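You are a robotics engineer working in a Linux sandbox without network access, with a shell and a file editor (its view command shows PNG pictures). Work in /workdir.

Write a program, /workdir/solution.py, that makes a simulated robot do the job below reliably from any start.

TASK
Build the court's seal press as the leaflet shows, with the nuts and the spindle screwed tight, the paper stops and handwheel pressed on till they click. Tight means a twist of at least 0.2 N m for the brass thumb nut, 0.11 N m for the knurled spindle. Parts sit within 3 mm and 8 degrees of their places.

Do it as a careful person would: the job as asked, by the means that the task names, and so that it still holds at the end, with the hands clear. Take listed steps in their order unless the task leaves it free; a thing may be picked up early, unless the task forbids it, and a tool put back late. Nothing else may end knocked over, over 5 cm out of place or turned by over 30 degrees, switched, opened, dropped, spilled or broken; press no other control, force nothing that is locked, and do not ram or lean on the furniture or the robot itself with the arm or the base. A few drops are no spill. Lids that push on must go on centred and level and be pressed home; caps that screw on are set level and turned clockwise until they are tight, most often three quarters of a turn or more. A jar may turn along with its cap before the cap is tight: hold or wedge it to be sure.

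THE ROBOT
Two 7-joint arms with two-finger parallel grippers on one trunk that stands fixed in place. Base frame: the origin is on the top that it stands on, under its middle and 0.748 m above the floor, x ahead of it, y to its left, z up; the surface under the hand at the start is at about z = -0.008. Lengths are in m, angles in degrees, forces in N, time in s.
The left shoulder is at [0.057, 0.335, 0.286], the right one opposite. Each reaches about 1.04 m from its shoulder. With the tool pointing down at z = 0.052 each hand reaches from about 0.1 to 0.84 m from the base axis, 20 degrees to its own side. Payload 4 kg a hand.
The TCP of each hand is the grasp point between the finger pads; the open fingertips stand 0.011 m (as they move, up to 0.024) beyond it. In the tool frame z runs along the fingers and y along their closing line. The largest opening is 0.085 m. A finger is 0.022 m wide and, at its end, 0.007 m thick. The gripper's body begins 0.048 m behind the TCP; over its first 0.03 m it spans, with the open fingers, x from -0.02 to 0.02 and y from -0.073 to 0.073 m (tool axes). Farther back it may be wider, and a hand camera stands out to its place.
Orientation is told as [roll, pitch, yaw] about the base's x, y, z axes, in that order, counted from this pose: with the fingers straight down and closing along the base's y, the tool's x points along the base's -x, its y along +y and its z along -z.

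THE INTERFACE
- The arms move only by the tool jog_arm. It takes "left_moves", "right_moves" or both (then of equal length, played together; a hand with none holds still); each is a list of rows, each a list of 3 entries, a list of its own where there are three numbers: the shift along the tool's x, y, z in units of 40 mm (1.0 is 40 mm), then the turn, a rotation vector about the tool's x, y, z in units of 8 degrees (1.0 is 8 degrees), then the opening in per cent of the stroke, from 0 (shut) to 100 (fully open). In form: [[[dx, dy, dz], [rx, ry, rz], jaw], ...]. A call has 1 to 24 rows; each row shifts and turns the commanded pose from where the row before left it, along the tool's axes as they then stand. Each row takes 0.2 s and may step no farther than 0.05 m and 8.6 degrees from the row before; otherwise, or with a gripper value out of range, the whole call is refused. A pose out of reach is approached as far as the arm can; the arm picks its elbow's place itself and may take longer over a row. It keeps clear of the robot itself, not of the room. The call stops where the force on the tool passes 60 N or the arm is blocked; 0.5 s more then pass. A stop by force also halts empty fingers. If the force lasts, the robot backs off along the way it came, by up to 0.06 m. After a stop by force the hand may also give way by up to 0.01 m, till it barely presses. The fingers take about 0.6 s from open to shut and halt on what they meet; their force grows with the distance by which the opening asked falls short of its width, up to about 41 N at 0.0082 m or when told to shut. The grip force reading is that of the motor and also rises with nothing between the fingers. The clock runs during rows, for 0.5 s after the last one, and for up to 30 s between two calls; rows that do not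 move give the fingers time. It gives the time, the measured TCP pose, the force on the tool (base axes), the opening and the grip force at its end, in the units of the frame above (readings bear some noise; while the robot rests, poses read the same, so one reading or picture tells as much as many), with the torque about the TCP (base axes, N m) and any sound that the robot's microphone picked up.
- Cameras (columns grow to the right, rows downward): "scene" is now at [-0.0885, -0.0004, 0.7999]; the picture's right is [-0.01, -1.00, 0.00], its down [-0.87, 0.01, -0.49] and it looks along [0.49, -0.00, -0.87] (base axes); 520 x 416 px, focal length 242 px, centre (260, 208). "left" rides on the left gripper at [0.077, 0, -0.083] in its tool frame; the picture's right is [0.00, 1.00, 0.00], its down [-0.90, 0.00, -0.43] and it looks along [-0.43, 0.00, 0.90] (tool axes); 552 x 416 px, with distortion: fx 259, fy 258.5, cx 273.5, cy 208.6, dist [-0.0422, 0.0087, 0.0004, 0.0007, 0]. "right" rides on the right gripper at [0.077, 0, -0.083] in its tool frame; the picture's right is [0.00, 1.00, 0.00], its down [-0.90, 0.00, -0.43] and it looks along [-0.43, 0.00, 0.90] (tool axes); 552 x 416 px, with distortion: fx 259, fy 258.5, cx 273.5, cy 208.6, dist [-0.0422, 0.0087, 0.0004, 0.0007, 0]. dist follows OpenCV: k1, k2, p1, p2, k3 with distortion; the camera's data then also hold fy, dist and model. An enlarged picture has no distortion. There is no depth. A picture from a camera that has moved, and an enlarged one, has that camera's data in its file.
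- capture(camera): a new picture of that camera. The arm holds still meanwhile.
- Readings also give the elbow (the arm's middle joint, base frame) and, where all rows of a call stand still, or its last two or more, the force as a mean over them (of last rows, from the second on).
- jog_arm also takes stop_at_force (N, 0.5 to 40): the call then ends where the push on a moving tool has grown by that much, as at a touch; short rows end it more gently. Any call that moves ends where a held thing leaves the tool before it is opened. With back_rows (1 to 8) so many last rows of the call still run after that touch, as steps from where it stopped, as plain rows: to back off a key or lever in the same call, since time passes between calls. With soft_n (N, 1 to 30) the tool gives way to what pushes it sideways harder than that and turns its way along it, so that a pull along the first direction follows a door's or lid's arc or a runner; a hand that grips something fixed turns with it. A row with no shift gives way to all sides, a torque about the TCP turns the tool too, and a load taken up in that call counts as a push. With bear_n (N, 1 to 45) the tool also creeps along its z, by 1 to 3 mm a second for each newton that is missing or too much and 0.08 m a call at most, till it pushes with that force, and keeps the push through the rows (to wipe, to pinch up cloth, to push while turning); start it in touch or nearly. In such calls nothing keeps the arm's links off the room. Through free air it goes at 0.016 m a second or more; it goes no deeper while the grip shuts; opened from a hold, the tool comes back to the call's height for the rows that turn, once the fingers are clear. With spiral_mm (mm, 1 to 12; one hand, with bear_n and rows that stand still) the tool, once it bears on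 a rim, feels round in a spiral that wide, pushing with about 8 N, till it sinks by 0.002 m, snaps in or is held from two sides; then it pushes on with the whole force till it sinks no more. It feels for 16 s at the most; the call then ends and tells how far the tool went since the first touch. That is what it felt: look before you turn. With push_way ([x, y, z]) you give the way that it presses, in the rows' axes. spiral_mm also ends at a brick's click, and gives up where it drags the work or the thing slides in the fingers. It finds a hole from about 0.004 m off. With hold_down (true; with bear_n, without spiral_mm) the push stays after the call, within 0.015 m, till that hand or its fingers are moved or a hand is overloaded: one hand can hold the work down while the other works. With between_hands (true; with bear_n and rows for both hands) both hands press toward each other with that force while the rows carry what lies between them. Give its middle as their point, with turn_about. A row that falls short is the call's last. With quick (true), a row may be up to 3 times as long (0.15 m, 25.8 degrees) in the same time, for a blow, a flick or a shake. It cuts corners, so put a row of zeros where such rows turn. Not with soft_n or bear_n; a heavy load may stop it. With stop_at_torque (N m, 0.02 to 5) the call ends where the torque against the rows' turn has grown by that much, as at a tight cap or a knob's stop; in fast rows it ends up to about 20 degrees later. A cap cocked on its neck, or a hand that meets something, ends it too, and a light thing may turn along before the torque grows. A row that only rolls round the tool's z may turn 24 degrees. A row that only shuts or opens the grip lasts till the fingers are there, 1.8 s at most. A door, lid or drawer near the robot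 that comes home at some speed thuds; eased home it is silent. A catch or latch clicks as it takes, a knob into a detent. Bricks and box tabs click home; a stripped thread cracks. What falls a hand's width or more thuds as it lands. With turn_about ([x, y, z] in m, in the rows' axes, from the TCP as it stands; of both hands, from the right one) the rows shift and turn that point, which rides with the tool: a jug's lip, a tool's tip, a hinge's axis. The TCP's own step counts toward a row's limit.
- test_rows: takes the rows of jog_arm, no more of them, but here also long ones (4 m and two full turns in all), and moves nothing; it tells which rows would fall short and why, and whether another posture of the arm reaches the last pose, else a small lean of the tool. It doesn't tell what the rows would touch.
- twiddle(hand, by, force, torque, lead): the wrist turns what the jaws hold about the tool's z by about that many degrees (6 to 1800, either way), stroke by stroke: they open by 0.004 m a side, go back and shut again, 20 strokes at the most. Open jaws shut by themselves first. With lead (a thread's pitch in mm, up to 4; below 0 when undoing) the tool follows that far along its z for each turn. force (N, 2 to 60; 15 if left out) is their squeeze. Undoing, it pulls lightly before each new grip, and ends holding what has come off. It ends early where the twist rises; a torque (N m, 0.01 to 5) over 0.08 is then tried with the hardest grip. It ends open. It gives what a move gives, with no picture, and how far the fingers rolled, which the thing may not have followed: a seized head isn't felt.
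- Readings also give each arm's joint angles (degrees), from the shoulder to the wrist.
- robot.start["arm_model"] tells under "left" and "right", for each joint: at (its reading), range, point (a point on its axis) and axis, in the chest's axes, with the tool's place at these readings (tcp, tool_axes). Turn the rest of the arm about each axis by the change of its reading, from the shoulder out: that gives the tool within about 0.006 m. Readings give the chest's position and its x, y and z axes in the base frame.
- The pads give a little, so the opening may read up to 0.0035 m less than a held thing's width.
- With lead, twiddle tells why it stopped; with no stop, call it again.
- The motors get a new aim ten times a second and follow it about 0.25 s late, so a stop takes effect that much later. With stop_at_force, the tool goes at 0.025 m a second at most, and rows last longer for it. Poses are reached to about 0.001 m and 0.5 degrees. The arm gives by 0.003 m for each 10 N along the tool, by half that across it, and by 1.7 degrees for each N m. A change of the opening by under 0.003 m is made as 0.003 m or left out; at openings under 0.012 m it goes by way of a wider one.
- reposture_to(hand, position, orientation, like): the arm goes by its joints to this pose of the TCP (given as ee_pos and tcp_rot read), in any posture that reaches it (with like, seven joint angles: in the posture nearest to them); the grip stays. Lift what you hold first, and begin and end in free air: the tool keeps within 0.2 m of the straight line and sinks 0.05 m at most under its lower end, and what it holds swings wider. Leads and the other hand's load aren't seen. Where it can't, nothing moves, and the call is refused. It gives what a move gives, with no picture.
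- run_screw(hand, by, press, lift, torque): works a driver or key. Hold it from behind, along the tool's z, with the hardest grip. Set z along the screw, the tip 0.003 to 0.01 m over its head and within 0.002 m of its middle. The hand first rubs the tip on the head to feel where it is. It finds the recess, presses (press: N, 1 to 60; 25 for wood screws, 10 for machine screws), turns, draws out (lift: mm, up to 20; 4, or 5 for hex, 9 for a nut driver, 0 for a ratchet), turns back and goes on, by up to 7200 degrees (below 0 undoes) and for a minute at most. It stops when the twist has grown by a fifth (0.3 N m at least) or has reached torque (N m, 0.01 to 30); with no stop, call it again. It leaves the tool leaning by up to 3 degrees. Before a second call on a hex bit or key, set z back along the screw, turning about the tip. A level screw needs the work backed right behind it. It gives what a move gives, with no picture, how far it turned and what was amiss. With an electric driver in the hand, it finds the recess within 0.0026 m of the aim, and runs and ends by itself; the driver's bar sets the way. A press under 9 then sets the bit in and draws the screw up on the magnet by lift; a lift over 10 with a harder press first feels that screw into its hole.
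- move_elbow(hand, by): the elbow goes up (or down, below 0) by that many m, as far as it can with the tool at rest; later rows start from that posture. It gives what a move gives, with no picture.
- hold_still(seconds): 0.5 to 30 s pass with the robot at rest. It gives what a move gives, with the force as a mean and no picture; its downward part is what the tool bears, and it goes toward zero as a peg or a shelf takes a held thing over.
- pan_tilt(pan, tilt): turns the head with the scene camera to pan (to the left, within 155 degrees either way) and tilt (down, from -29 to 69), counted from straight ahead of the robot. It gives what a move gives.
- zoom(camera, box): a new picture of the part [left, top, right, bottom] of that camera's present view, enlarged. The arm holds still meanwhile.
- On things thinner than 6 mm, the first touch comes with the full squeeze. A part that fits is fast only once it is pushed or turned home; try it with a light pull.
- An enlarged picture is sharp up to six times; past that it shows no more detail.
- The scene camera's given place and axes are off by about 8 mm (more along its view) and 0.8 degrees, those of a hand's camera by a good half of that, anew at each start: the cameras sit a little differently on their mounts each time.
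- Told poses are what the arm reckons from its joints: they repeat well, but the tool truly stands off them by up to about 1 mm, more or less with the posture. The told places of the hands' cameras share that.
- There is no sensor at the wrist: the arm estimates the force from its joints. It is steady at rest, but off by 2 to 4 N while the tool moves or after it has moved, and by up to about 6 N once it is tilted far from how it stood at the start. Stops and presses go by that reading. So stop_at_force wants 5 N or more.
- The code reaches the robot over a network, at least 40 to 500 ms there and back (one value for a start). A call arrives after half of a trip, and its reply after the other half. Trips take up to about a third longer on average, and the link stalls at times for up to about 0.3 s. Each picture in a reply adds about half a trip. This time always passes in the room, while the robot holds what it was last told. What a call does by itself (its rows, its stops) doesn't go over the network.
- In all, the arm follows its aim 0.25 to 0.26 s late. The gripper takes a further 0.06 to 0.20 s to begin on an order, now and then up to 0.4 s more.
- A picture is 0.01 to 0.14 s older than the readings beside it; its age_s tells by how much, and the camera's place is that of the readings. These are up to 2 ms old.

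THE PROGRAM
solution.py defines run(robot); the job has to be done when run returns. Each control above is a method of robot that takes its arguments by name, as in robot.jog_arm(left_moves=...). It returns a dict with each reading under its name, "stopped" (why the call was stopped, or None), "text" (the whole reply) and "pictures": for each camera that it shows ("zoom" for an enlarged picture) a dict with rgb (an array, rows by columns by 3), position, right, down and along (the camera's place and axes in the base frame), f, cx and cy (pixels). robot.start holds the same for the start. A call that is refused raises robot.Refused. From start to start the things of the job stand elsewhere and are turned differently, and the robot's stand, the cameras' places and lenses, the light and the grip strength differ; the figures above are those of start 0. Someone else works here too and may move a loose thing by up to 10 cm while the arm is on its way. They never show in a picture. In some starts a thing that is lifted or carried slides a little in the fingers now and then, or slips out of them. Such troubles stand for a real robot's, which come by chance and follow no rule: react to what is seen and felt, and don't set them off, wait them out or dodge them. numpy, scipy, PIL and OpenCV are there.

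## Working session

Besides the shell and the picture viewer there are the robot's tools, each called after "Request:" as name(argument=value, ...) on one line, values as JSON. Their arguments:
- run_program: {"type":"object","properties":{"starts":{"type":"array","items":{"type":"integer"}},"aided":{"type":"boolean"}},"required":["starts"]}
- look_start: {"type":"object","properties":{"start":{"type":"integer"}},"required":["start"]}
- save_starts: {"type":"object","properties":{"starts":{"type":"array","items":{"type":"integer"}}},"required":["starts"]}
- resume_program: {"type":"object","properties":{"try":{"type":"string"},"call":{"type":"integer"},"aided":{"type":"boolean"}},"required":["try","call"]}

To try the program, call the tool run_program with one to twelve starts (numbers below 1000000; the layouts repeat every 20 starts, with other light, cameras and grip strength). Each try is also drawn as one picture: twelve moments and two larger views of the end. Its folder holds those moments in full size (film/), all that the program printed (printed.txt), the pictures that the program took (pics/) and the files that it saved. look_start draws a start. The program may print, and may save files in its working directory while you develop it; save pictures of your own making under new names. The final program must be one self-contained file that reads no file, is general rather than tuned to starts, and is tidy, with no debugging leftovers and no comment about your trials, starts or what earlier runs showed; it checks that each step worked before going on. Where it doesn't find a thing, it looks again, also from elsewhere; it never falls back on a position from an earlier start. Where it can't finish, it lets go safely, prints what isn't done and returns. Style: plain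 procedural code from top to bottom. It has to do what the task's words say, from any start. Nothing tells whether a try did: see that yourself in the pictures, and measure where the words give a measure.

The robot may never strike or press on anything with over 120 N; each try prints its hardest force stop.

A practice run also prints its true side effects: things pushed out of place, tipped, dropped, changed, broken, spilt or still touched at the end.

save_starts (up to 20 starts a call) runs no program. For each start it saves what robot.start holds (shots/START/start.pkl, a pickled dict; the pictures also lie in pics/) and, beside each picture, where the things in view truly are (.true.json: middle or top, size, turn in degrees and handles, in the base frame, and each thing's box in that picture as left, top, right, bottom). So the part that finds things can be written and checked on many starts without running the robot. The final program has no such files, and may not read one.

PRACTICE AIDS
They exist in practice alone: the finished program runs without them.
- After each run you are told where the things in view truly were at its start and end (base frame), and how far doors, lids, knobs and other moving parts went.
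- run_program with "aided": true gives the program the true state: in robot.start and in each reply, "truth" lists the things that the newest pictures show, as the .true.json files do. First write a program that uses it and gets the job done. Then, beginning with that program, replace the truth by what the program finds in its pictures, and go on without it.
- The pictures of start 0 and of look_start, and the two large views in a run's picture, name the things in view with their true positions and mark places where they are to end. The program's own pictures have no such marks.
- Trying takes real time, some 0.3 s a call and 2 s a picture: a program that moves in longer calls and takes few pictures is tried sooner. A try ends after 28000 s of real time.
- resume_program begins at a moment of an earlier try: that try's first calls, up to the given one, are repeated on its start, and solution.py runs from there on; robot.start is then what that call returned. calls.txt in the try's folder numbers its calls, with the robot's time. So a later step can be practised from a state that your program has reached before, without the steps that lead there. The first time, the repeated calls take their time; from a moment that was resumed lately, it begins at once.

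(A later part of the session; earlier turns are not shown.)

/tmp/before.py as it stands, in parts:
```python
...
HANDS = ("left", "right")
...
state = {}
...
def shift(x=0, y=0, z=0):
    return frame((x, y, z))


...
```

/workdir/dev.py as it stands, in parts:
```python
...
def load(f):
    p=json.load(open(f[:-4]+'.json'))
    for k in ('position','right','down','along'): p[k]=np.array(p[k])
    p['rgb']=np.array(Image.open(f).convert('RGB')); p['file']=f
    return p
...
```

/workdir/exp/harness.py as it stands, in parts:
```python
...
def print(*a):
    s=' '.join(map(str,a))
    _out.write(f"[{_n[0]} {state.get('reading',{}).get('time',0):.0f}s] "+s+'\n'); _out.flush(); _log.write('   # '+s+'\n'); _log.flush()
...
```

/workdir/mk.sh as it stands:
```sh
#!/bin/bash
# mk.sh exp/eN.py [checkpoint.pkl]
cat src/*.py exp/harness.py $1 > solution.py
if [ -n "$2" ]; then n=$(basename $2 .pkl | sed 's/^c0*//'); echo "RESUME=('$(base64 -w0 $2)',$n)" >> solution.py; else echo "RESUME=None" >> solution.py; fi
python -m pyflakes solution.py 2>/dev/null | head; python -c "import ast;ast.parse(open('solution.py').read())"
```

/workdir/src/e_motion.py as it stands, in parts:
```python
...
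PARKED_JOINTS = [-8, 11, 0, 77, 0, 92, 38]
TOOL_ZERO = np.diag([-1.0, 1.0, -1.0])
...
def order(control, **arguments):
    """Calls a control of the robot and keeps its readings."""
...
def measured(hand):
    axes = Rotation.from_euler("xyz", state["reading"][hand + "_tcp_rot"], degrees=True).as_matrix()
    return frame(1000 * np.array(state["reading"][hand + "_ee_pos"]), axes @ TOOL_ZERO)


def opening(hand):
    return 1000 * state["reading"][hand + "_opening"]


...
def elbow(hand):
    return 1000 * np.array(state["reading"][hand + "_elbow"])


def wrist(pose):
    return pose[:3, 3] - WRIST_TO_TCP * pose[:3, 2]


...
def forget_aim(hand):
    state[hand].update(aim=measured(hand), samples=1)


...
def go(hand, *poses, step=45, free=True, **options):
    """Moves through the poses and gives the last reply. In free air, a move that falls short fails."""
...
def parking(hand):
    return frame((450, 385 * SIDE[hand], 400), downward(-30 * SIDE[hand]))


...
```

Request:
run_program(starts=[126,127,128,129,130,131,132,133,134,135,136,137])

```text
start 126: the program ran to its end; ended at 1448 s after 608 calls; force stops 0; side effects: none; picture: runs/028_start126/film.png
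truly, at the start (base frame, m): red counter die middle [0.408, 0.116, 0.014], turned 162.0 degrees; brass seal die middle [0.235, -0.161, 0.03], turned -75.0 degrees; steel guide bar middle [0.404, 0.219, 0.02], turned -92.0 degrees; green bridge middle [0.401, -0.162, 0.023], turned -92.0 degrees; long black pillar middle [0.333, 0.27, 0.026], turned 6.0 degrees; short brass pillar middle [0.278, 0.15, 0.02], turned -107.0 degrees; long black pillar middle [0.195, -0.282, 0.026], turned 29.0 degrees; short brass pillar middle [0.219, -0.246, 0.02], turned -92.0 degrees; brass thumb nut middle [0.283, 0.302, 0.015], turned -137.0 degrees; white paper stop middle [0.424, 0.321, 0.014], turned -123.0 degrees; brass thumb nut middle [0.341, -0.288, 0.015], turned 69.0 degrees; white paper stop middle [0.228, -0.323, 0.004], turned 92.0 degrees; knurled spindle middle [0.233, 0.214, 0.021], turned 123.0 degrees; black handwheel middle [0.307, -0.157, 0.016], turned -101.0 degrees; seal press leaflet middle [0.548, 0.024, 0.13], turned -92.0 degrees; seal press base middle [0.293, 0.032, 0.061], turned -92.0 degrees
truly, at the end (base frame, m): red counter die middle [0.293, 0.032, 0.03], turned 116.0 degrees; brass seal die middle [0.293, 0.032, 0.058], turned -47.0 degrees; steel guide bar middle [0.294, 0.032, 0.064], turned -92.0 degrees; green bridge middle [0.293, 0.032, 0.099], turned -92.0 degrees; long black pillar middle [0.295, 0.084, 0.042], turned 5.0 degrees; long black pillar middle [0.292, -0.02, 0.042], turned 104.0 degrees; short brass pillar middle [0.291, -0.02, 0.08], turned -121.0 degrees; brass thumb nut middle [0.295, 0.084, 0.111], turned -170.0 degrees; white paper stop middle [0.327, 0.057, 0.028], turned -173.0 degrees; brass thumb nut middle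 [0.292, -0.02, 0.111], turned 51.0 degrees; white paper stop middle [0.325, 0.005, 0.028], turned -76.0 degrees; black handwheel middle [0.293, 0.032, 0.129], turned -88.0 degrees
The seal press is built.

start 127: the program ran to its end; ended at 1473 s after 597 calls; force stops 0; side effects: none; picture: runs/028_start127/film.png
truly, at the start (base frame, m): red counter die middle [0.462, 0.06, 0.01], turned 87.0 degrees; brass seal die middle [0.455, -0.041, 0.027], turned -157.0 degrees; steel guide bar middle [0.427, 0.212, 0.016], turned -84.0 degrees; green bridge middle [0.466, -0.166, 0.02], turned -84.0 degrees; long black pillar middle [0.361, 0.252, 0.022], turned -52.0 degrees; short brass pillar middle [0.416, 0.047, 0.016], turned 86.0 degrees; long black pillar middle [0.355, -0.344, 0.003], turned -2.0 degrees; short brass pillar middle [0.451, -0.269, 0.016], turned -164.0 degrees; brass thumb nut middle [0.414, 0.307, 0.011], turned -62.0 degrees; white paper stop middle [0.363, 0.289, 0.01], turned 57.0 degrees; brass thumb nut middle [0.35, -0.271, 0.011], turned 42.0 degrees; white paper stop middle [0.43, -0.26, 0.011], turned -159.0 degrees; knurled spindle middle [0.405, -0.138, 0.017], turned -132.0 degrees; black handwheel middle [0.298, -0.123, 0.012], turned 167.0 degrees; seal press leaflet middle [0.596, 0.038, 0.127], turned -84.0 degrees; seal press base middle [0.342, 0.012, 0.057], turned -84.0 degrees
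truly, at the end (base frame, m): red counter die middle [0.342, 0.012, 0.026], turned 33.0 degrees; brass seal die middle [0.342, 0.012, 0.054], turned -136.0 degrees; steel guide bar middle [0.343, 0.012, 0.06], turned -84.0 degrees; green bridge middle [0.342, 0.011, 0.095], turned -84.0 degrees; long black pillar middle [0.337, 0.063, 0.038], turned -76.0 degrees; short brass pillar middle [0.337, 0.063, 0.076], turned 92.0 degrees; long black pillar middle [0.347, -0.039, 0.038], turned -67.0 degrees; short brass pillar middle [0.348, -0.039, 0.076], turned -128.0 degrees; brass thumb nut middle [0.337, 0.064, 0.107], turned -118.0 degrees; white paper stop middle [0.372, 0.041, 0.024], turned 177.0 degrees; brass thumb nut middle [0.347, -0.04, 0.107], turned 41.0 degrees; white paper stop middle [0.377, -0.01, 0.024], turned 106.0 degrees; knurled spindle middle [0.342, 0.011, 0.103], turned 80.0 degrees; black handwheel middle [0.342, 0.011, 0.125], turned 175.0 degrees
The seal press is built.

start 128: the program ran to its end; ended at 1591 s after 623 calls; force stops 0; side effects: none; picture: runs/028_start128/film.png
truly, at the start (base frame, m): red counter die middle [0.217, 0.164, 0.008], turned 112.0 degrees; brass seal die middle [0.172, -0.156, 0.024], turned 76.0 degrees; steel guide bar middle [0.357, 0.181, 0.014], turned -90.0 degrees; green bridge middle [0.357, -0.199, 0.017], turned -90.0 degrees; long black pillar middle [0.295, 0.264, 0.02], turned 118.0 degrees; short brass pillar middle [0.356, 0.071, 0.014], turned -171.0 degrees; long black pillar middle [0.303, -0.241, 0.02], turned -69.0 degrees; short brass pillar middle [0.254, -0.249, 0.014], turned 147.0 degrees; brass thumb nut middle [0.237, 0.271, 0.009], turned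 57.0 degrees; white paper stop middle [0.331, 0.273, 0.008], turned -31.0 degrees; brass thumb nut middle [0.194, -0.269, 0.009], turned 4.0 degrees; knurled spindle middle [0.304, 0.174, 0.015], turned 140.0 degrees; black handwheel middle [0.272, -0.154, 0.009], turned -90.0 degrees; seal press leaflet middle [0.507, -0.009, 0.124], turned -90.0 degrees; seal press base middle [0.252, -0.009, 0.055], turned -90.0 degrees; seal press board middle [0.267, -0.009, 0.01], turned -90.0 degrees
truly, at the end (base frame, m): red counter die middle [0.252, -0.009, 0.024], turned 127.0 degrees; brass seal die middle [0.252, -0.009, 0.052], turned 85.0 degrees; steel guide bar middle [0.252, -0.009, 0.058], turned -90.0 degrees; green bridge middle [0.251, -0.009, 0.093], turned -90.0 degrees; long black pillar middle [0.252, 0.043, 0.036], turned 103.0 degrees; short brass pillar middle [0.252, 0.043, 0.074], turned 174.0 degrees; long black pillar middle [0.251, -0.061, 0.036], turned -70.0 degrees; short brass pillar middle [0.252, -0.061, 0.074], turned 152.0 degrees; brass thumb nut middle [0.252, 0.043, 0.104], turned 150.0 degrees; white paper stop middle [0.285, 0.017, 0.022], turned 119.0 degrees; brass thumb nut middle [0.252, -0.061, 0.104], turned -134.0 degrees; white paper stop middle [0.285, -0.035, 0.022], turned 140.0 degrees; black handwheel middle [0.251, -0.009, 0.122], turned -91.0 degrees
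The seal press is built.

start 129: the program ran to its end; ended at 1692 s after 627 calls; force stops 0; side effects: none; picture: runs/028_start129/film.png
truly, at the start (base frame, m): red counter die middle [0.369, 0.158, 0.014], turned 36.0 degrees; brass seal die middle [0.29, -0.25, 0.03], turned 75.0 degrees; steel guide bar middle [0.448, 0.151, 0.02], turned -92.0 degrees; green bridge middle [0.398, -0.16, 0.015], turned -1.0 degrees; long black pillar middle [0.246, 0.292, 0.026], turned -40.0 degrees; short brass pillar middle [0.257, 0.004, 0.02], turned 159.0 degrees; long black pillar middle [0.223, -0.302, 0.026], turned -162.0 degrees; short brass pillar middle [0.387, -0.257, 0.02], turned -30.0 degrees; brass thumb nut middle [0.485, 0.268, 0.015], turned 154.0 degrees; brass thumb nut middle [0.44, -0.365, 0.015], turned -46.0 degrees; knurled spindle middle [0.398, 0.09, 0.021], turned 151.0 degrees; black handwheel middle [0.452, 0.022, 0.015], turned -89.0 degrees; seal press leaflet middle [0.589, -0.045, 0.13], turned -92.0 degrees; seal press base middle [0.335, -0.034, 0.061], turned -92.0 degrees; seal press board middle [0.35, -0.035, 0.016], turned -92.0 degrees
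truly, at the end (base frame, m): red counter die middle [0.335, -0.034, 0.03], turned 4.0 degrees; brass seal die middle [0.335, -0.034, 0.058], turned 102.0 degrees; steel guide bar middle [0.335, -0.034, 0.064], turned -92.0 degrees; green bridge middle [0.335, -0.034, 0.099], turned 87.0 degrees; long black pillar middle [0.338, 0.018, 0.042], turned 82.0 degrees; short brass pillar middle [0.338, 0.019, 0.08], turned 156.0 degrees; long black pillar middle [0.333, -0.086, 0.042], turned -67.0 degrees; short brass pillar middle [0.333, -0.085, 0.08], turned -3.0 degrees; brass thumb nut middle [0.337, 0.018, 0.11], turned 104.0 degrees; white paper stop middle [0.369, -0.009, 0.028], turned -87.0 degrees; brass thumb nut middle [0.333, -0.086, 0.11], turned -20.0 degrees; white paper stop middle [0.367, -0.061, 0.028], turned -65.0 degrees; knurled spindle middle [0.335, -0.034, 0.107], turned -177.0 degrees; black handwheel middle [0.335, -0.034, 0.128], turned -91.0 degrees
The seal press is built.

start 130: the program ran to its end; ended at 1587 s after 658 calls; force stops 0; side effects: none; picture: runs/028_start130/film.png
truly, at the start (base frame, m): red counter die middle [0.393, -0.154, 0.014], turned -116.0 degrees; brass seal die middle [0.255, -0.226, 0.031], turned 2.0 degrees; steel guide bar middle [0.442, 0.08, 0.02], turned -97.0 degrees; green bridge middle [0.397, -0.297, 0.024], turned -97.0 degrees; long black pillar middle [0.428, 0.193, 0.026], turned -101.0 degrees; short brass pillar middle [0.257, 0.027, 0.02], turned 128.0 degrees; long black pillar middle [0.21, -0.413, 0.026], turned 99.0 degrees; short brass pillar middle [0.374, -0.462, 0.007], turned -5.0 degrees; brass thumb nut middle [0.505, 0.148, 0.01], turned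 -50.0 degrees; brass thumb nut middle [0.295, -0.422, 0.015], turned -146.0 degrees; white paper stop middle [0.415, -0.391, 0.015], turned 120.0 degrees; knurled spindle middle [0.386, 0.077, 0.021], turned 175.0 degrees; black handwheel middle [0.318, -0.242, 0.016], turned -97.0 degrees; seal press leaflet middle [0.568, -0.126, 0.131], turned -97.0 degrees; seal press base middle [0.315, -0.096, 0.061], turned -97.0 degrees; seal press board middle [0.33, -0.097, 0.016], turned -97.0 degrees
truly, at the end (base frame, m): red counter die middle [0.316, -0.096, 0.03], turned -63.0 degrees; brass seal die middle [0.316, -0.096, 0.059], turned 25.0 degrees; steel guide bar middle [0.315, -0.096, 0.064], turned -97.0 degrees; green bridge middle [0.315, -0.096, 0.1], turned -97.0 degrees; long black pillar middle [0.322, -0.044, 0.042], turned -134.0 degrees; short brass pillar middle [0.322, -0.044, 0.08], turned 122.0 degrees; long black pillar middle [0.309, -0.148, 0.042], turned -16.0 degrees; short brass pillar middle [0.309, -0.147, 0.08], turned -169.0 degrees; brass thumb nut middle [0.322, -0.044, 0.111], turned -8.0 degrees; white paper stop middle [0.351, -0.074, 0.028], turned 68.0 degrees; brass thumb nut middle [0.309, -0.147, 0.111], turned 175.0 degrees; white paper stop middle [0.345, -0.126, 0.028], turned 150.0 degrees; knurled spindle middle [0.315, -0.096, 0.107], turned -86.0 degrees; black handwheel middle [0.315, -0.096, 0.129], turned -103.0 degrees; seal press leaflet middle [0.568, -0.126, 0.131], turned -97.0 degrees
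The seal press is built.

start 131: the program ran to its end; ended at 1940 s after 700 calls; force stops 0; side effects: none; picture: runs/028_start131/film.png
truly, at the start (base frame, m): red counter die middle [0.354, -0.083, 0.015], turned 19.0 degrees; brass seal die middle [0.191, -0.176, 0.032], turned -97.0 degrees; steel guide bar middle [0.401, 0.176, 0.021], turned -97.0 degrees; green bridge middle [0.357, -0.201, 0.025], turned -97.0 degrees; long black pillar middle [0.233, 0.366, 0.009], turned 170.0 degrees; short brass pillar middle [0.353, 0.092, 0.021], turned 158.0 degrees; long black pillar middle [0.193, -0.247, 0.027], turned 143.0 degrees; short brass pillar middle [0.208, -0.304, 0.021], turned 58.0 degrees; brass thumb nut middle [0.362, 0.263, 0.016], turned -52.0 degrees; white paper stop middle [0.411, 0.296, 0.016], turned 121.0 degrees; brass thumb nut middle [0.273, -0.323, 0.016], turned 68.0 degrees; white paper stop middle [0.315, -0.268, 0.016], turned -98.0 degrees; knurled spindle middle [0.404, 0.025, 0.022], turned -84.0 degrees; black handwheel middle [0.278, -0.147, 0.017], turned -97.0 degrees; seal press leaflet middle [0.528, -0.029, 0.132], turned -97.0 degrees; seal press base middle [0.275, 0.0, 0.063], turned -97.0 degrees
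truly, at the end (base frame, m): red counter die middle [0.275, 0.0, 0.031], turned 57.0 degrees; brass seal die middle [0.276, -0.001, 0.06], turned -69.0 degrees; steel guide bar middle [0.276, -0.001, 0.065], turned -97.0 degrees; green bridge middle [0.275, -0.001, 0.101], turned -97.0 degrees; long black pillar middle [0.269, -0.052, 0.043], turned 21.0 degrees; short brass pillar middle [0.281, 0.051, 0.081], turned 177.0 degrees; long black pillar middle [0.281, 0.051, 0.043], turned 16.0 degrees; short brass pillar middle [0.269, -0.053, 0.081], turned 74.0 degrees; brass thumb nut middle [0.281, 0.051, 0.112], turned -70.0 degrees; white paper stop middle [0.311, 0.022, 0.029], turned -71.0 degrees; brass thumb nut middle [0.269, -0.052, 0.112], turned 177.0 degrees; white paper stop middle [0.305, -0.03, 0.029], turned -138.0 degrees; knurled spindle middle [0.275, -0.001, 0.108], turned -169.0 degrees; black handwheel middle [0.275, -0.001, 0.13], turned -87.0 degrees
Trying the paper stop again: stopped in row 6 (right hand): the held thing left the tool; the commanded pose is now the measured one.
Trying the brass pillar again: stopped in row 6 (left hand): the held thing left the tool; the commanded pose is now the measured one.
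The seal press is built.

start 132: the program ran to its end; ended at 988 s after 545 calls; force stops 3, the hardest at 64 N; side effects: none; picture: runs/028_start132/film.png
truly, at the start (base frame, m): red counter die middle [0.377, 0.187, 0.014], turned 110.0 degrees; brass seal die middle [0.249, -0.197, 0.03], turned 119.0 degrees; steel guide bar middle [0.425, 0.165, 0.02], turned -97.0 degrees; green bridge middle [0.379, -0.212, 0.023], turned -97.0 degrees; long black pillar middle [0.497, 0.236, 0.007], turned 83.0 degrees; short brass pillar middle [0.367, 0.083, 0.02], turned 68.0 degrees; long black pillar middle [0.183, -0.284, 0.026], turned -163.0 degrees; short brass pillar middle [0.342, -0.376, 0.007], turned -10.0 degrees; brass thumb nut middle [0.406, 0.32, 0.007], turned -174.0 degrees; white paper stop middle [0.286, 0.351, 0.004], turned 60.0 degrees; brass thumb nut middle [0.258, -0.266, 0.015], turned -179.0 degrees; knurled spindle middle [0.199, -0.108, 0.021], turned 129.0 degrees; black handwheel middle [0.395, -0.049, 0.015], turned 84.0 degrees; seal press leaflet middle [0.555, -0.018, 0.13], turned -97.0 degrees; seal press base middle [0.297, -0.01, 0.061], turned -97.0 degrees; seal press board middle [0.312, -0.012, 0.016], turned -97.0 degrees
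truly, at the end (base frame, m): red counter die middle [0.297, -0.011, 0.029], turned 43.0 degrees; brass seal die middle [0.297, -0.011, 0.058], turned 142.0 degrees; steel guide bar middle [0.297, -0.011, 0.064], turned -97.0 degrees; green bridge middle [0.379, -0.212, 0.023], turned -97.0 degrees; long black pillar middle [0.303, 0.041, 0.042], turned -139.0 degrees; short brass pillar middle [0.304, 0.041, 0.08], turned 48.0 degrees; long black pillar middle [0.291, -0.062, 0.042], turned -47.0 degrees; short brass pillar middle [0.032, -0.431, 0.007], turned 177.0 degrees; brass thumb nut middle [0.406, 0.32, 0.007], turned -174.0 degrees; white paper stop middle [0.333, 0.011, 0.028], turned -144.0 degrees; brass thumb nut middle [0.258, -0.266, 0.015], turned -179.0 degrees; white paper stop middle [0.327, -0.04, 0.028], turned -179.0 degrees; knurled spindle middle [0.199, -0.108, 0.021], turned 129.0 degrees; black handwheel middle [0.395, -0.049, 0.015], turned 84.0 degrees
Trying the brass pillar again: stopped in row 6 (right hand): the held thing left the tool; the commanded pose is now the measured one.
Trying the brass pillar again: the brass pillar is not where it was seen.
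Trying the brass pillar again: the brass pillar is not where it was seen.
Trying the brass pillar again: the brass pillar is not where it was seen.
Trying the brass pillar again: the brass pillar is not where it was seen.
Trying the brass pillar again: the brass pillar is not where it was seen.
Trying the brass pillar again: the brass pillar is not where it was seen.
Trying the brass pillar again: the brass pillar is not where it was seen.
Trying the brass pillar again: stopped in row 6 (right hand): the held thing left the tool; the commanded pose is now the measured one.
Trying the brass pillar again: the right hand finds no clear way.
Trying the brass pillar again: the right hand finds no clear way.
Trying the brass pillar again: the right hand finds no clear way.
Trying the brass pillar again: the right hand finds no clear way.
Trying the brass pillar again: the right hand cannot get a look.
Giving up: the brass pillar could not be fitted.
Not fitted: brass pillar, bridge, thumb nut, thumb nut, spindle, handwheel.

start 133: the program ran to its end; ended at 1572 s after 602 calls; force stops 0; side effects: none; picture: runs/028_start133/film.png
truly, at the start (base frame, m): red counter die middle [0.368, -0.019, 0.012], turned -90.0 degrees; brass seal die middle [0.205, -0.151, 0.029], turned 30.0 degrees; steel guide bar middle [0.392, 0.184, 0.018], turned -90.0 degrees; green bridge middle [0.393, -0.196, 0.022], turned -90.0 degrees; long black pillar middle [0.293, 0.261, 0.024], turned 101.0 degrees; short brass pillar middle [0.408, 0.086, 0.018], turned 148.0 degrees; long black pillar middle [0.412, -0.319, 0.024], turned -87.0 degrees; short brass pillar middle [0.352, -0.364, 0.005], turned 179.0 degrees; brass thumb nut middle [0.344, 0.248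, 0.013], turned 86.0 degrees; brass thumb nut middle [0.272, -0.312, 0.013], turned 126.0 degrees; white paper stop middle [0.325, -0.277, 0.013], turned 62.0 degrees; knurled spindle middle [0.219, 0.082, 0.019], turned 30.0 degrees; black handwheel middle [0.3, -0.191, 0.014], turned -19.0 degrees; seal press leaflet middle [0.542, -0.005, 0.129], turned -90.0 degrees; seal press base middle [0.287, -0.006, 0.059], turned -90.0 degrees; seal press board middle [0.302, -0.006, 0.014], turned -90.0 degrees
truly, at the end (base frame, m): red counter die middle [0.288, -0.005, 0.028], turned -30.0 degrees; brass seal die middle [0.288, -0.006, 0.057], turned 45.0 degrees; steel guide bar middle [0.288, -0.005, 0.062], turned -90.0 degrees; green bridge middle [0.287, -0.006, 0.098], turned -90.0 degrees; long black pillar middle [0.288, 0.046, 0.04], turned 86.0 degrees; short brass pillar middle [0.288, 0.046, 0.078], turned 128.0 degrees; long black pillar middle [0.288, -0.058, 0.04], turned -41.0 degrees; short brass pillar middle [0.288, -0.058, 0.078], turned 177.0 degrees; brass thumb nut middle [0.288, 0.046, 0.109], turned 74.0 degrees; white paper stop middle [0.321, 0.02, 0.026], turned -172.0 degrees; brass thumb nut middle [0.288, -0.058, 0.109], turned 123.0 degrees; white paper stop middle [0.321, -0.032, 0.026], turned 79.0 degrees; black handwheel middle [0.287, -0.006, 0.127], turned -21.0 degrees
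The seal press is built.

start 134: the program ran to its end; ended at 1633 s after 621 calls; force stops 0; side effects: none; picture: runs/028_start134/film.png
truly, at the start (base frame, m): red counter die middle [0.238, 0.11, 0.012], turned 100.0 degrees; brass seal die middle [0.327, -0.16, 0.028], turned -40.0 degrees; steel guide bar middle [0.408, 0.211, 0.018], turned -83.0 degrees; green bridge middle [0.454, -0.166, 0.021], turned -83.0 degrees; long black pillar middle [0.175, 0.323, 0.024], turned -48.0 degrees; short brass pillar middle [0.304, 0.163, 0.018], turned 85.0 degrees; long black pillar middle [0.458, -0.27, 0.024], turned -58.0 degrees; short brass pillar middle [0.382, -0.224, 0.018], turned 88.0 degrees; brass thumb nut middle [0.377, 0.326, 0.013], turned 80.0 degrees; white paper stop middle [0.301, 0.353, 0.002], turned 62.0 degrees; brass thumb nut middle [0.342, -0.26, 0.013], turned 57.0 degrees; white paper stop middle [0.41, -0.317, 0.01], turned -128.0 degrees; knurled spindle middle [0.419, 0.105, 0.019], turned 167.0 degrees; black handwheel middle [0.444, -0.045, 0.013], turned -105.0 degrees; seal press leaflet middle [0.579, 0.041, 0.128], turned -83.0 degrees; seal press base middle [0.327, 0.01, 0.059], turned -83.0 degrees
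truly, at the end (base frame, m): red counter die middle [0.327, 0.011, 0.028], turned 122.0 degrees; brass seal die middle [0.327, 0.01, 0.056], turned -33.0 degrees; steel guide bar middle [0.326, 0.01, 0.062], turned -83.0 degrees; green bridge middle [0.327, 0.011, 0.097], turned -83.0 degrees; long black pillar middle [0.32, 0.062, 0.04], turned -80.0 degrees; short brass pillar middle [0.32, 0.062, 0.078], turned 137.0 degrees; long black pillar middle [0.333, -0.041, 0.04], turned -21.0 degrees; short brass pillar middle [0.333, -0.041, 0.078], turned 125.0 degrees; brass thumb nut middle [0.32, 0.062, 0.109], turned 146.0 degrees; white paper stop middle [0.356, 0.04, 0.026], turned -58.0 degrees; brass thumb nut middle [0.333, -0.041, 0.109], turned 52.0 degrees; white paper stop middle [0.362, -0.012, 0.026], turned -150.0 degrees; knurled spindle middle [0.327, 0.011, 0.105], turned -78.0 degrees; black handwheel middle [0.327, 0.011, 0.127], turned -84.0 degrees
The seal press is built.

start 135: the program ran to its end; ended at 1440 s after 590 calls; force stops 0; side effects: none; picture: runs/028_start135/film.png
truly, at the start (base frame, m): red counter die middle [0.308, 0.157, 0.009], turned -84.0 degrees; brass seal die middle [0.261, -0.141, 0.026], turned 100.0 degrees; steel guide bar middle [0.449, 0.131, 0.015], turned -89.0 degrees; green bridge middle [0.452, -0.249, 0.019], turned -89.0 degrees; long black pillar middle [0.27, 0.261, 0.021], turned 81.0 degrees; short brass pillar middle [0.327, 0.042, 0.015], turned 88.0 degrees; long black pillar middle [0.384, -0.314, 0.021], turned -33.0 degrees; short brass pillar middle [0.287, -0.365, 0.015], turned -101.0 degrees; brass thumb nut middle [0.33, 0.256, 0.01], turned 94.0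 degrees; white paper stop middle [0.369, 0.265, 0.009], turned -52.0 degrees; brass thumb nut middle [0.468, -0.352, 0.01], turned -100.0 degrees; white paper stop middle [0.332, -0.346, 0.009], turned 48.0 degrees; knurled spindle middle [0.333, 0.095, 0.016], turned 111.0 degrees; black handwheel middle [0.439, -0.106, 0.011], turned 179.0 degrees; seal press leaflet middle [0.6, -0.057, 0.126], turned -89.0 degrees; seal press base middle [0.345, -0.06, 0.056], turned -89.0 degrees
truly, at the end (base frame, m): red counter die middle [0.346, -0.06, 0.025], turned -23.0 degrees; brass seal die middle [0.345, -0.061, 0.053], turned 100.0 degrees; steel guide bar middle [0.345, -0.06, 0.059], turned -90.0 degrees; green bridge middle [0.346, -0.06, 0.094], turned -89.0 degrees; long black pillar middle [0.345, -0.008, 0.037], turned 53.0 degrees; short brass pillar middle [0.345, -0.009, 0.075], turned 104.0 degrees; long black pillar middle [0.346, -0.112, 0.037], turned -2.0 degrees; short brass pillar middle [0.346, -0.112, 0.075], turned 27.0 degrees; brass thumb nut middle [0.345, -0.008, 0.106], turned 64.0 degrees; white paper stop middle [0.378, -0.034, 0.023], turned -174.0 degrees; brass thumb nut middle [0.346, -0.112, 0.106], turned -87.0 degrees; white paper stop middle [0.379, -0.086, 0.023], turned 94.0 degrees; knurled spindle middle [0.346, -0.06, 0.102], turned -83.0 degrees; black handwheel middle [0.346, -0.06, 0.124], turned -166.0 degrees
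The seal press is built.

start 136: the program ran to its end; ended at 1610 s after 634 calls; force stops 0; side effects: none; picture: runs/028_start136/film.png
truly, at the start (base frame, m): red counter die middle [0.381, 0.019, 0.015], turned -85.0 degrees; brass seal die middle [0.236, -0.129, 0.031], turned 85.0 degrees; steel guide bar middle [0.39, 0.159, 0.021], turned -94.0 degrees; green bridge middle [0.364, -0.19, 0.024], turned 103.0 degrees; long black pillar middle [0.346, 0.214, 0.027], turned -148.0 degrees; short brass pillar middle [0.261, 0.191, 0.021], turned 68.0 degrees; long black pillar middle [0.15, -0.275, 0.027], turned 48.0 degrees; short brass pillar middle [0.43, -0.307, 0.008], turned 89.0 degrees; brass thumb nut middle [0.26, 0.289, 0.016], turned 7.0 degrees; white paper stop middle [0.37, 0.25, 0.015], turned -7.0 degrees; brass thumb nut middle [0.238, -0.331, 0.016], turned -131.0 degrees; white paper stop middle [0.163, -0.372, 0.005], turned -35.0 degrees; knurled spindle middle [0.346, 0.127, 0.022], turned -102.0 degrees; black handwheel middle [0.365, -0.077, 0.016], turned 179.0 degrees; seal press leaflet middle [0.526, -0.042, 0.131], turned -94.0 degrees; seal press base middle [0.272, -0.023, 0.062], turned -94.0 degrees
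truly, at the end (base frame, m): red counter die middle [0.271, -0.024, 0.031], turned -134.0 degrees; brass seal die middle [0.271, -0.024, 0.059], turned 96.0 degrees; steel guide bar middle [0.272, -0.024, 0.065], turned -94.0 degrees; green bridge middle [0.271, -0.023, 0.1], turned 86.0 degrees; long black pillar middle [0.275, 0.028, 0.043], turned -168.0 degrees; short brass pillar middle [0.275, 0.029, 0.081], turned 53.0 degrees; long black pillar middle [0.267, -0.075, 0.043], turned 100.0 degrees; short brass pillar middle [0.267, -0.075, 0.081], turned -33.0 degrees; brass thumb nut middle [0.275, 0.028, 0.111], turned -28.0 degrees; white paper stop middle [0.306, 0.0, 0.029], turned -62.0 degrees; brass thumb nut middle [0.268, -0.075, 0.111], turned 166.0 degrees; white paper stop middle [0.302, -0.052, 0.029], turned 98.0 degrees; knurled spindle middle [0.271, -0.023, 0.108], turned -84.0 degrees; black handwheel middle [0.271, -0.023, 0.129], turned -170.0 degrees
The seal press is built.

start 137: the program ran to its end; ended at 1461 s after 606 calls; force stops 0; side effects: none; picture: runs/028_start137/film.png
truly, at the start (base frame, m): red counter die middle [0.303, 0.279, 0.012], turned 116.0 degrees; brass seal die middle [0.44, 0.122, 0.028], turned -122.0 degrees; steel guide bar middle [0.441, 0.297, 0.018], turned -89.0 degrees; green bridge middle [0.448, -0.083, 0.021], turned -89.0 degrees; long black pillar middle [0.358, 0.352, 0.024], turned -11.0 degrees; short brass pillar middle [0.329, 0.205, 0.018], turned 165.0 degrees; long black pillar middle [0.363, -0.245, 0.005], turned 5.0 degrees; short brass pillar middle [0.471, -0.176, 0.018], turned -161.0 degrees; brass thumb nut middle [0.364, 0.445, 0.007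], turned 148.0 degrees; white paper stop middle [0.306, 0.387, 0.012], turned 55.0 degrees; brass thumb nut middle [0.398, -0.117, 0.013], turned -92.0 degrees; white paper stop middle [0.308, -0.138, 0.012], turned -91.0 degrees; knurled spindle middle [0.455, 0.061, 0.019], turned 19.0 degrees; black handwheel middle [0.313, -0.062, 0.013], turned 127.0 degrees; seal press base middle [0.34, 0.105, 0.059], turned -89.0 degrees; seal press leaflet middle [0.594, 0.11, 0.128], turned -89.0 degrees
truly, at the end (base frame, m): red counter die middle [0.34, 0.105, 0.028], turned 132.0 degrees; brass seal die middle [0.34, 0.105, 0.056], turned -142.0 degrees; steel guide bar middle [0.34, 0.105, 0.062], turned -89.0 degrees; green bridge middle [0.339, 0.106, 0.097], turned -89.0 degrees; long black pillar middle [0.339, 0.157, 0.04], turned 74.0 degrees; short brass pillar middle [0.339, 0.158, 0.078], turned 150.0 degrees; long black pillar middle [0.341, 0.054, 0.04], turned -121.0 degrees; short brass pillar middle [0.341, 0.054, 0.078], turned -69.0 degrees; brass thumb nut middle [0.34, 0.053, 0.108], turned -6.0 degrees; white paper stop middle [0.372, 0.132, 0.026], turned -180.0 degrees; brass thumb nut middle [0.339, 0.157, 0.108], turned -76.0 degrees; white paper stop middle [0.373, 0.08, 0.026], turned -126.0 degrees; knurled spindle middle [0.339, 0.106, 0.105], turned -66.0 degrees; black handwheel middle [0.339, 0.106, 0.126], turned 141.0 degrees; seal press leaflet middle [0.594, 0.11, 0.128], turned -89.0 degrees
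The seal press is built.
```

View /workdir/runs/028_start132/film.png

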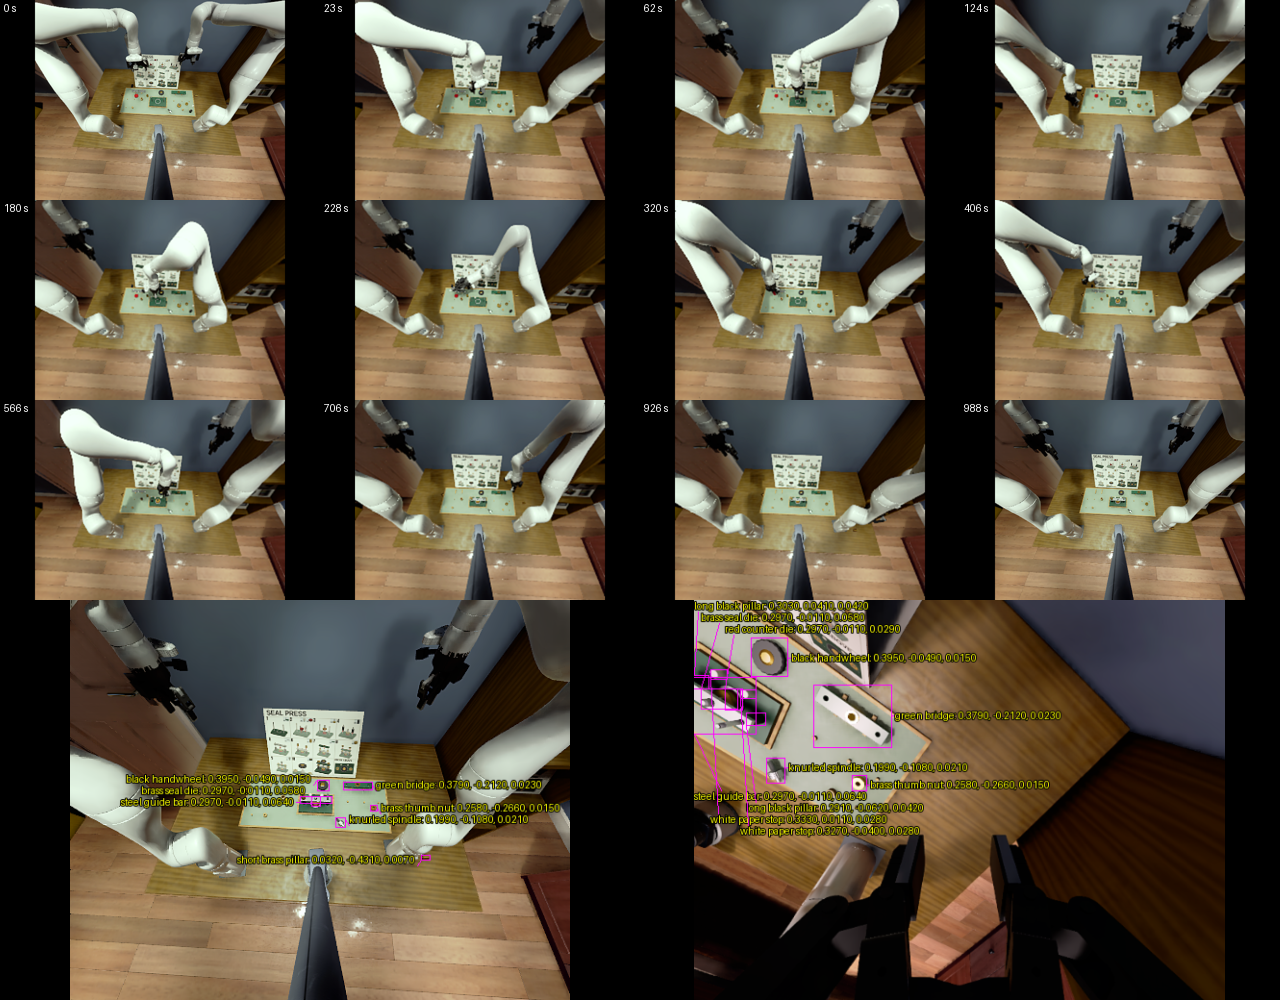

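```bash
cd /workdir; awk '$1>=395' runs/028_start132/calls.txt | awk '{ if ($4=="zoom") printf "z "; else printf "%s:%s:%s ", $1,$2,substr($4,1,3)}'; echo; python - <<'EOF'
import json,glob
for f in sorted(glob.glob('/workdir/runs/028_start132/pics/*_zoom.json')):
    d=json.load(open(f)); n=int(f.split('/')[-1][:3])
    if n>=395 and d['position'][2]<0.7: print(n,d['position'],d['along'])
EOF
```

```text
z z z z z 400:751.4:jog z 402:757.9:jog 403:760.3:jog z 405:766.8:jog z z z z z z 412:783.5:jog 413:784.4:jog z 415:787.2:jog z 417:790.9:jog 418:795.0:jog z z z z z z 425:805.6:jog z 427:811.9:jog 428:817.1:jog z 430:823.3:jog z z z z z z 437:832.6:jog z 439:835.6:jog z 441:841.0:jog z z z z z z 448:856.2:jog z 450:860.5:jog z 452:865.9:jog z z z z z z 459:876.5:jog 460:877.4:jog z 462:880.5:jog z 464:886.3:jog z z z z z z z z z z z z z z z z z z z z 485:904.9:jog 486:908.0:jog 487:910.8:mov z 489:916.9:jog 490:917.8:jog 491:919.7:mov 492:921.3:jog z 494:925.8:jog 495:929.8:jog 496:932.3:mov 497:934.0:jog 498:936.0:mov 499:937.5:jog z 501:939.7:jog 502:940.8:jog 503:942.3:jog 504:943.6:jog 505:945.8:mov 506:948.6:jog 507:953.0:rep 508:954.2:jog 509:956.1:mov 510:957.0:jog 511:958.4:rep 512:959.7:jog 513:961.5:mov 514:962.5:jog 515:964.1:rep 516:965.4:jog 517:967.2:mov 518:968.2:jog 519:969.6:rep 520:971.0:jog 521:972.8:mov 522:973.7:jog 523:976.6:rep 524:977.9:jog 525:979.6:jog z z z z z z z z z z z z z z z z z z z z 
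400 [0.3485, -0.0194, 0.2664] [-0.2676, 0.3423, -0.9007]
409 [0.4114, -0.3483, 0.2006] [-0.4063, -0.1453, -0.9021]
412 [0.378, -0.4399, 0.2006] [-0.211, 0.3756, -0.9024]
415 [0.3623, -0.2573, 0.0988] [-0.1326, -0.7343, -0.6658]
419 [0.3614, -0.2573, 0.1295] [-0.1285, -0.7291, -0.6721]
431 [0.553, -0.2906, 0.2135] [0.0377, 0.0685, -0.997]
434 [0.4876, -0.4048, 0.1374] [0.4138, 0.7136, -0.5653]
445 [0.5166, -0.2808, 0.214] [0.0402, 0.0675, -0.9969]
448 [0.4709, -0.3611, 0.1753] [0.3216, 0.5632, -0.7612]
459 [0.5206, 0.3426, 0.1372] [0.6295, -0.5283, -0.5698]
461 [0.549, 0.4025, 0.0905] [0.4754, -0.8139, -0.3338]
471 [0.4337, -0.3509, 0.1751] [0.3224, 0.5636, -0.7605]
474 [0.3414, -0.1883, 0.1374] [0.7722, -0.2802, -0.5703]
484 [0.3088, -0.3806, 0.1516] [-0.7745, 0.278, -0.5682]
486 [0.2379, -0.4673, 0.1502] [-0.4118, 0.7161, -0.5635]
495 [0.4489, -0.2069, 0.2141] [-0.0922, -0.1588, -0.983]
497 [0.3757, -0.1212, 0.1755] [0.3232, -0.5601, -0.7628]
508 [0.3959, -0.3803, 0.1371] [0.4096, 0.7158, -0.5655]
510 [0.5044, -0.399, 0.1369] [-0.1411, 0.8119, -0.5665]
535 [-0.1451, -0.4456, 0.1362] [0.825, 0.0029, -0.565]
540 [0.1962, -0.5104, 0.0902] [-0.8857, 0.3266, -0.3302]
548 [-0.1047, -0.455, 0.0672] [0.889, 0.0699, -0.4527]
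```

```bash
cd /workdir && grep -n "DBG" src/g_finding.py src/i_handling.py | cut -c1-150; cat > exp/peek.py <<'EOF'
def run(robot):
    import builtins
    state.clear(); state.update(robot=robot, reading=dict(robot.start), clicked=False)
    for hand in HANDS:
        state[hand] = {"jaw": 40.0}; forget_aim(hand)
    def show(tag, r):
        rd = state["reading"]
        builtins.print(tag, r.get("stopped"), measured("right")[:3, 3].round(), rd["right_tcp_rot"], "wrist", wrist(measured("right")).round(), "elbow", elbow("right"), np.round(rd["right_joint angles"]), rd["right_contact_force"], opening("right"))
    show("start", robot.start)
    order("pan_tilt", pan=-60, tilt=50)
    for k in range(3):
        order("capture", camera="scene")
        show("elbow", order("move_elbow", hand="right", by=0.3)); forget_aim("right")
        show("up", go("right", shift(z=max(260 - measured("right")[2, 3], 10)) @ measured("right"), step=20, free=False))
        pose = parking("right")
        show("rep", order("reposture_to", hand="right", position=(pose[:3, 3] / 1000).tolist(), like=PARKED_JOINTS,
              orientation=Rotation.from_matrix(pose[:3, :3] @ TOOL_ZERO).as_euler("xyz", degrees=True).tolist()))
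    order("capture", camera="scene")
EOF
./mk.sh exp/peek.py
```

```text
src/g_finding.py:147:    state["found"] = []  #DBG
src/g_finding.py:154:        state["found"] += found  #DBG
src/i_handling.py:31:        print("stuck", hand)  #DBG
src/i_handling.py:73:                print("lost", part["name"], round(score, 2), round(part["merit"], 2))  #DBG
src/i_handling.py:133:    print("inspect", hand, name, round(score, 2), "lean", round(lean(pose), 1), "moved", (pose - part["pose"])[:3, 3], "settle",
src/i_handling.py:134:    sketch(views, [(SHAPES[name], pose)], f"{name} {score:.2f}")  #DBG
src/i_handling.py:140:        print("pattern", [round(pattern_shows(pose, view), 3) for view in views])  #DBG
src/i_handling.py:156:    print("grasp", {k: v for k, v in grasp.items() if k not in ("tool", "hold")}, grasp["hold"][:3, 2:].T.ravel(), "tilt", round
src/i_handling.py:163:    print("last look", round(support, 2), difference(seen, pose))  #DBG
src/i_handling.py:164:    sketch([view], [(SHAPES[name], seen)], f"last {support:.2f}")  #DBG
src/i_handling.py:208:    print("hold" if play < 1 else "passing", round(support, 2), difference(inverse(tool) @ pose, part["hold"]), "o", opening(par
src/i_handling.py:209:    sketch([view], [(shape, pose)], f"{'hold' if play < 1 else 'pass'} {support:.2f}")  #DBG
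src/i_handling.py:250:            print("passing at", giving[:3, 2:].T.ravel(), (giving @ taking)[:3, 2], round(cost, 2))  #DBG
src/i_handling.py:327:            print("set down", tool[:3, 2:].T.ravel(), "lean", round(lean(resting)))  #DBG
```

Request:
resume_program(try="028_start132", call=504)

```text
start 132: the program ran to its end; ended at 963 s after 14 calls; force stops 3, the hardest at 74 N; side effects: none; picture: runs/029_start132/film.png
truly, at the start (base frame, m): red counter die middle [0.377, 0.187, 0.014], turned 110.0 degrees; brass seal die middle [0.249, -0.197, 0.03], turned 119.0 degrees; steel guide bar middle [0.425, 0.165, 0.02], turned -97.0 degrees; green bridge middle [0.379, -0.212, 0.023], turned -97.0 degrees; long black pillar middle [0.497, 0.236, 0.007], turned 83.0 degrees; short brass pillar middle [0.367, 0.083, 0.02], turned 68.0 degrees; long black pillar middle [0.183, -0.284, 0.026], turned -163.0 degrees; short brass pillar middle [0.342, -0.376, 0.007], turned -10.0 degrees; brass thumb nut middle [0.406, 0.32, 0.007], turned -174.0 degrees; white paper stop middle [0.286, 0.351, 0.004], turned 60.0 degrees; brass thumb nut middle [0.258, -0.266, 0.015], turned -179.0 degrees; knurled spindle middle [0.199, -0.108, 0.021], turned 129.0 degrees; black handwheel middle [0.395, -0.049, 0.015], turned 84.0 degrees; seal press leaflet middle [0.555, -0.018, 0.13], turned -97.0 degrees; seal press base middle [0.297, -0.01, 0.061], turned -97.0 degrees; seal press board middle [0.312, -0.012, 0.016], turned -97.0 degrees
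truly, at the end (base frame, m): red counter die middle [0.297, -0.011, 0.029], turned 43.0 degrees; brass seal die middle [0.297, -0.011, 0.058], turned 142.0 degrees; steel guide bar middle [0.297, -0.011, 0.064], turned -97.0 degrees; green bridge middle [0.379, -0.212, 0.023], turned -97.0 degrees; long black pillar middle [0.303, 0.041, 0.042], turned -139.0 degrees; short brass pillar middle [0.304, 0.041, 0.08], turned 48.0 degrees; long black pillar middle [0.291, -0.062, 0.042], turned -47.0 degrees; short brass pillar middle [0.032, -0.431, 0.007], turned 177.0 degrees; brass thumb nut middle [0.406, 0.32, 0.007], turned -174.0 degrees; white paper stop middle [0.333, 0.011, 0.028], turned -144.0 degrees; brass thumb nut middle [0.258, -0.266, 0.015], turned -179.0 degrees; knurled spindle middle [0.199, -0.108, 0.021], turned 129.0 degrees; black handwheel middle [0.395, -0.049, 0.015], turned 84.0 degrees
start None [   6. -446.   78.] [-0.2, -37.4, 4.3] wrist [-182. -460.  324.] elbow [-114.1 -503.   628. ] [-134.   35.   24.  140.  -32.   50.   13.] [0.9, 1.5, 0.9] 36.0
elbow None [   6. -447.   78.] [-0.2, -37.3, 4.3] wrist [-181. -460.  324.] elbow [-127.1 -476.9  633. ] [-140.   34.   15.  139.  -28.   48.    7.] [1.0, 0.3, 1.4] 36.0
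up None [   5. -447.  260.] [-0.2, -37.2, 4.4] wrist [-181. -460.  507.] elbow [  35.  -347.9  705.9] [-133.    4.   20.  126.  -15.   86.  -16.] [0.1, 0.1, 1.5] 32.800000000000004
rep stopped (right hand): the force on the tool passed its limit at 74 N (the readings are from after the stop); the commanded pose is now the measured one [ 200. -594.  375.] [8.1, -3.6, 124.1] wrist [ 247. -586.  681.] elbow [  58.  -336.1  706.8] [-48.   0.   6.  94.   8.  89.  -2.] [0.2, 0.8, 1.2] 32.800000000000004
elbow None [ 199. -595.  375.] [9.4, -3.7, 125.0] wrist [ 252. -582.  679.] elbow [  58.  -336.1  706.8] [-47.   0.   6.  95.   9.  89.  -2.] [-0.7, -0.7, 1.8] 32.800000000000004
up None [ 199. -594.  384.] [9.5, -3.8, 125.1] wrist [ 252. -582.  688.] elbow [  58.  -334.9  707. ] [-47.   0.   6.  93.   9.  91.  -2.] [-0.3, 0.0, 0.5] 32.800000000000004
rep stopped (right hand): the force on the tool passed its limit at 66 N (the readings are from after the stop); the commanded pose is now the measured one [ 194. -603.  384.] [7.5, -2.6, 129.7] wrist [ 234. -588.  691.] elbow [  54.  -331.   707.1] [-48.  -1.   8.  94.   8.  89.   6.] [-0.6, -1.1, 3.0] 32.800000000000004
elbow None [ 194. -603.  383.] [8.9, -3.3, 130.7] wrist [ 242. -585.  689.] elbow [  55.  -332.1  706.9] [-48.  -0.   7.  94.   9.  89.   5.] [-1.0, -0.9, 0.9] 32.800000000000004
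up None [ 194. -603.  394.] [8.9, -3.3, 130.8] wrist [ 242. -585.  699.] elbow [  54.  -332.   707.2] [-47.  -0.   7.  92.   9.  91.   6.] [-0.7, -0.8, 1.4] 32.800000000000004
rep stopped (right hand): the force on the tool passed its limit at 64 N (the readings are from after the stop); the commanded pose is now the measured one [ 186. -616.  396.] [9.9, -2.2, 136.1] wrist [ 231. -586.  701.] elbow [  51. -328.  707.] [-47.  -1.   9.  92.  10.  89.  12.] [-0.2, -1.3, 1.4] 32.800000000000004
```

```bash
cd /workdir && cat > exp/merits.py <<'EOF'
import glob,pickle,collections,numpy as np
d=collections.defaultdict(set)
for f in glob.glob('runs/02[3-6]_*/c0*.pkl'):
    st=pickle.load(open(f,'rb'))
    for p in st['parts']:
        if p['pose'] is not None and p['merit']!=0.4: d[p['name']].add(round(p['merit'],4))
np.set_printoptions(precision=2)
for k,v in d.items(): print(f'{k:13s}',len(v),np.percentile(list(v),[0,5,20,50,100]))
EOF
python exp/merits.py; sed -n '/^def free_arm/,/^def follow/p;/^def look_over/,/^def close_view/p;/^def fetch/,/^def recover/p' src/i_handling.py | grep -n "DBG"
```

```text
thumb nut     66 [0.31 0.58 0.65 0.73 0.79]
spindle       53 [0.38 0.41 0.45 0.5  0.55]
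handwheel     32 [0.65 0.66 0.69 0.72 0.74]
guide bar     34 [0.44 0.45 0.5  0.54 0.61]
brass pillar  66 [0.52 0.56 0.63 0.68 0.76]
bridge        34 [0.64 0.7  0.72 0.75 0.8 ]
black pillar  67 [0.47 0.64 0.7  0.75 0.8 ]
paper stop    33 [0.37 0.4  0.45 0.5  0.64]
counter die   35 [0.59 0.59 0.63 0.66 0.75]
seal die      35 [0.64 0.65 0.67 0.71 0.75]
22:                print("lost", part["name"], round(score, 2), round(part["merit"], 2))  #DBG
```

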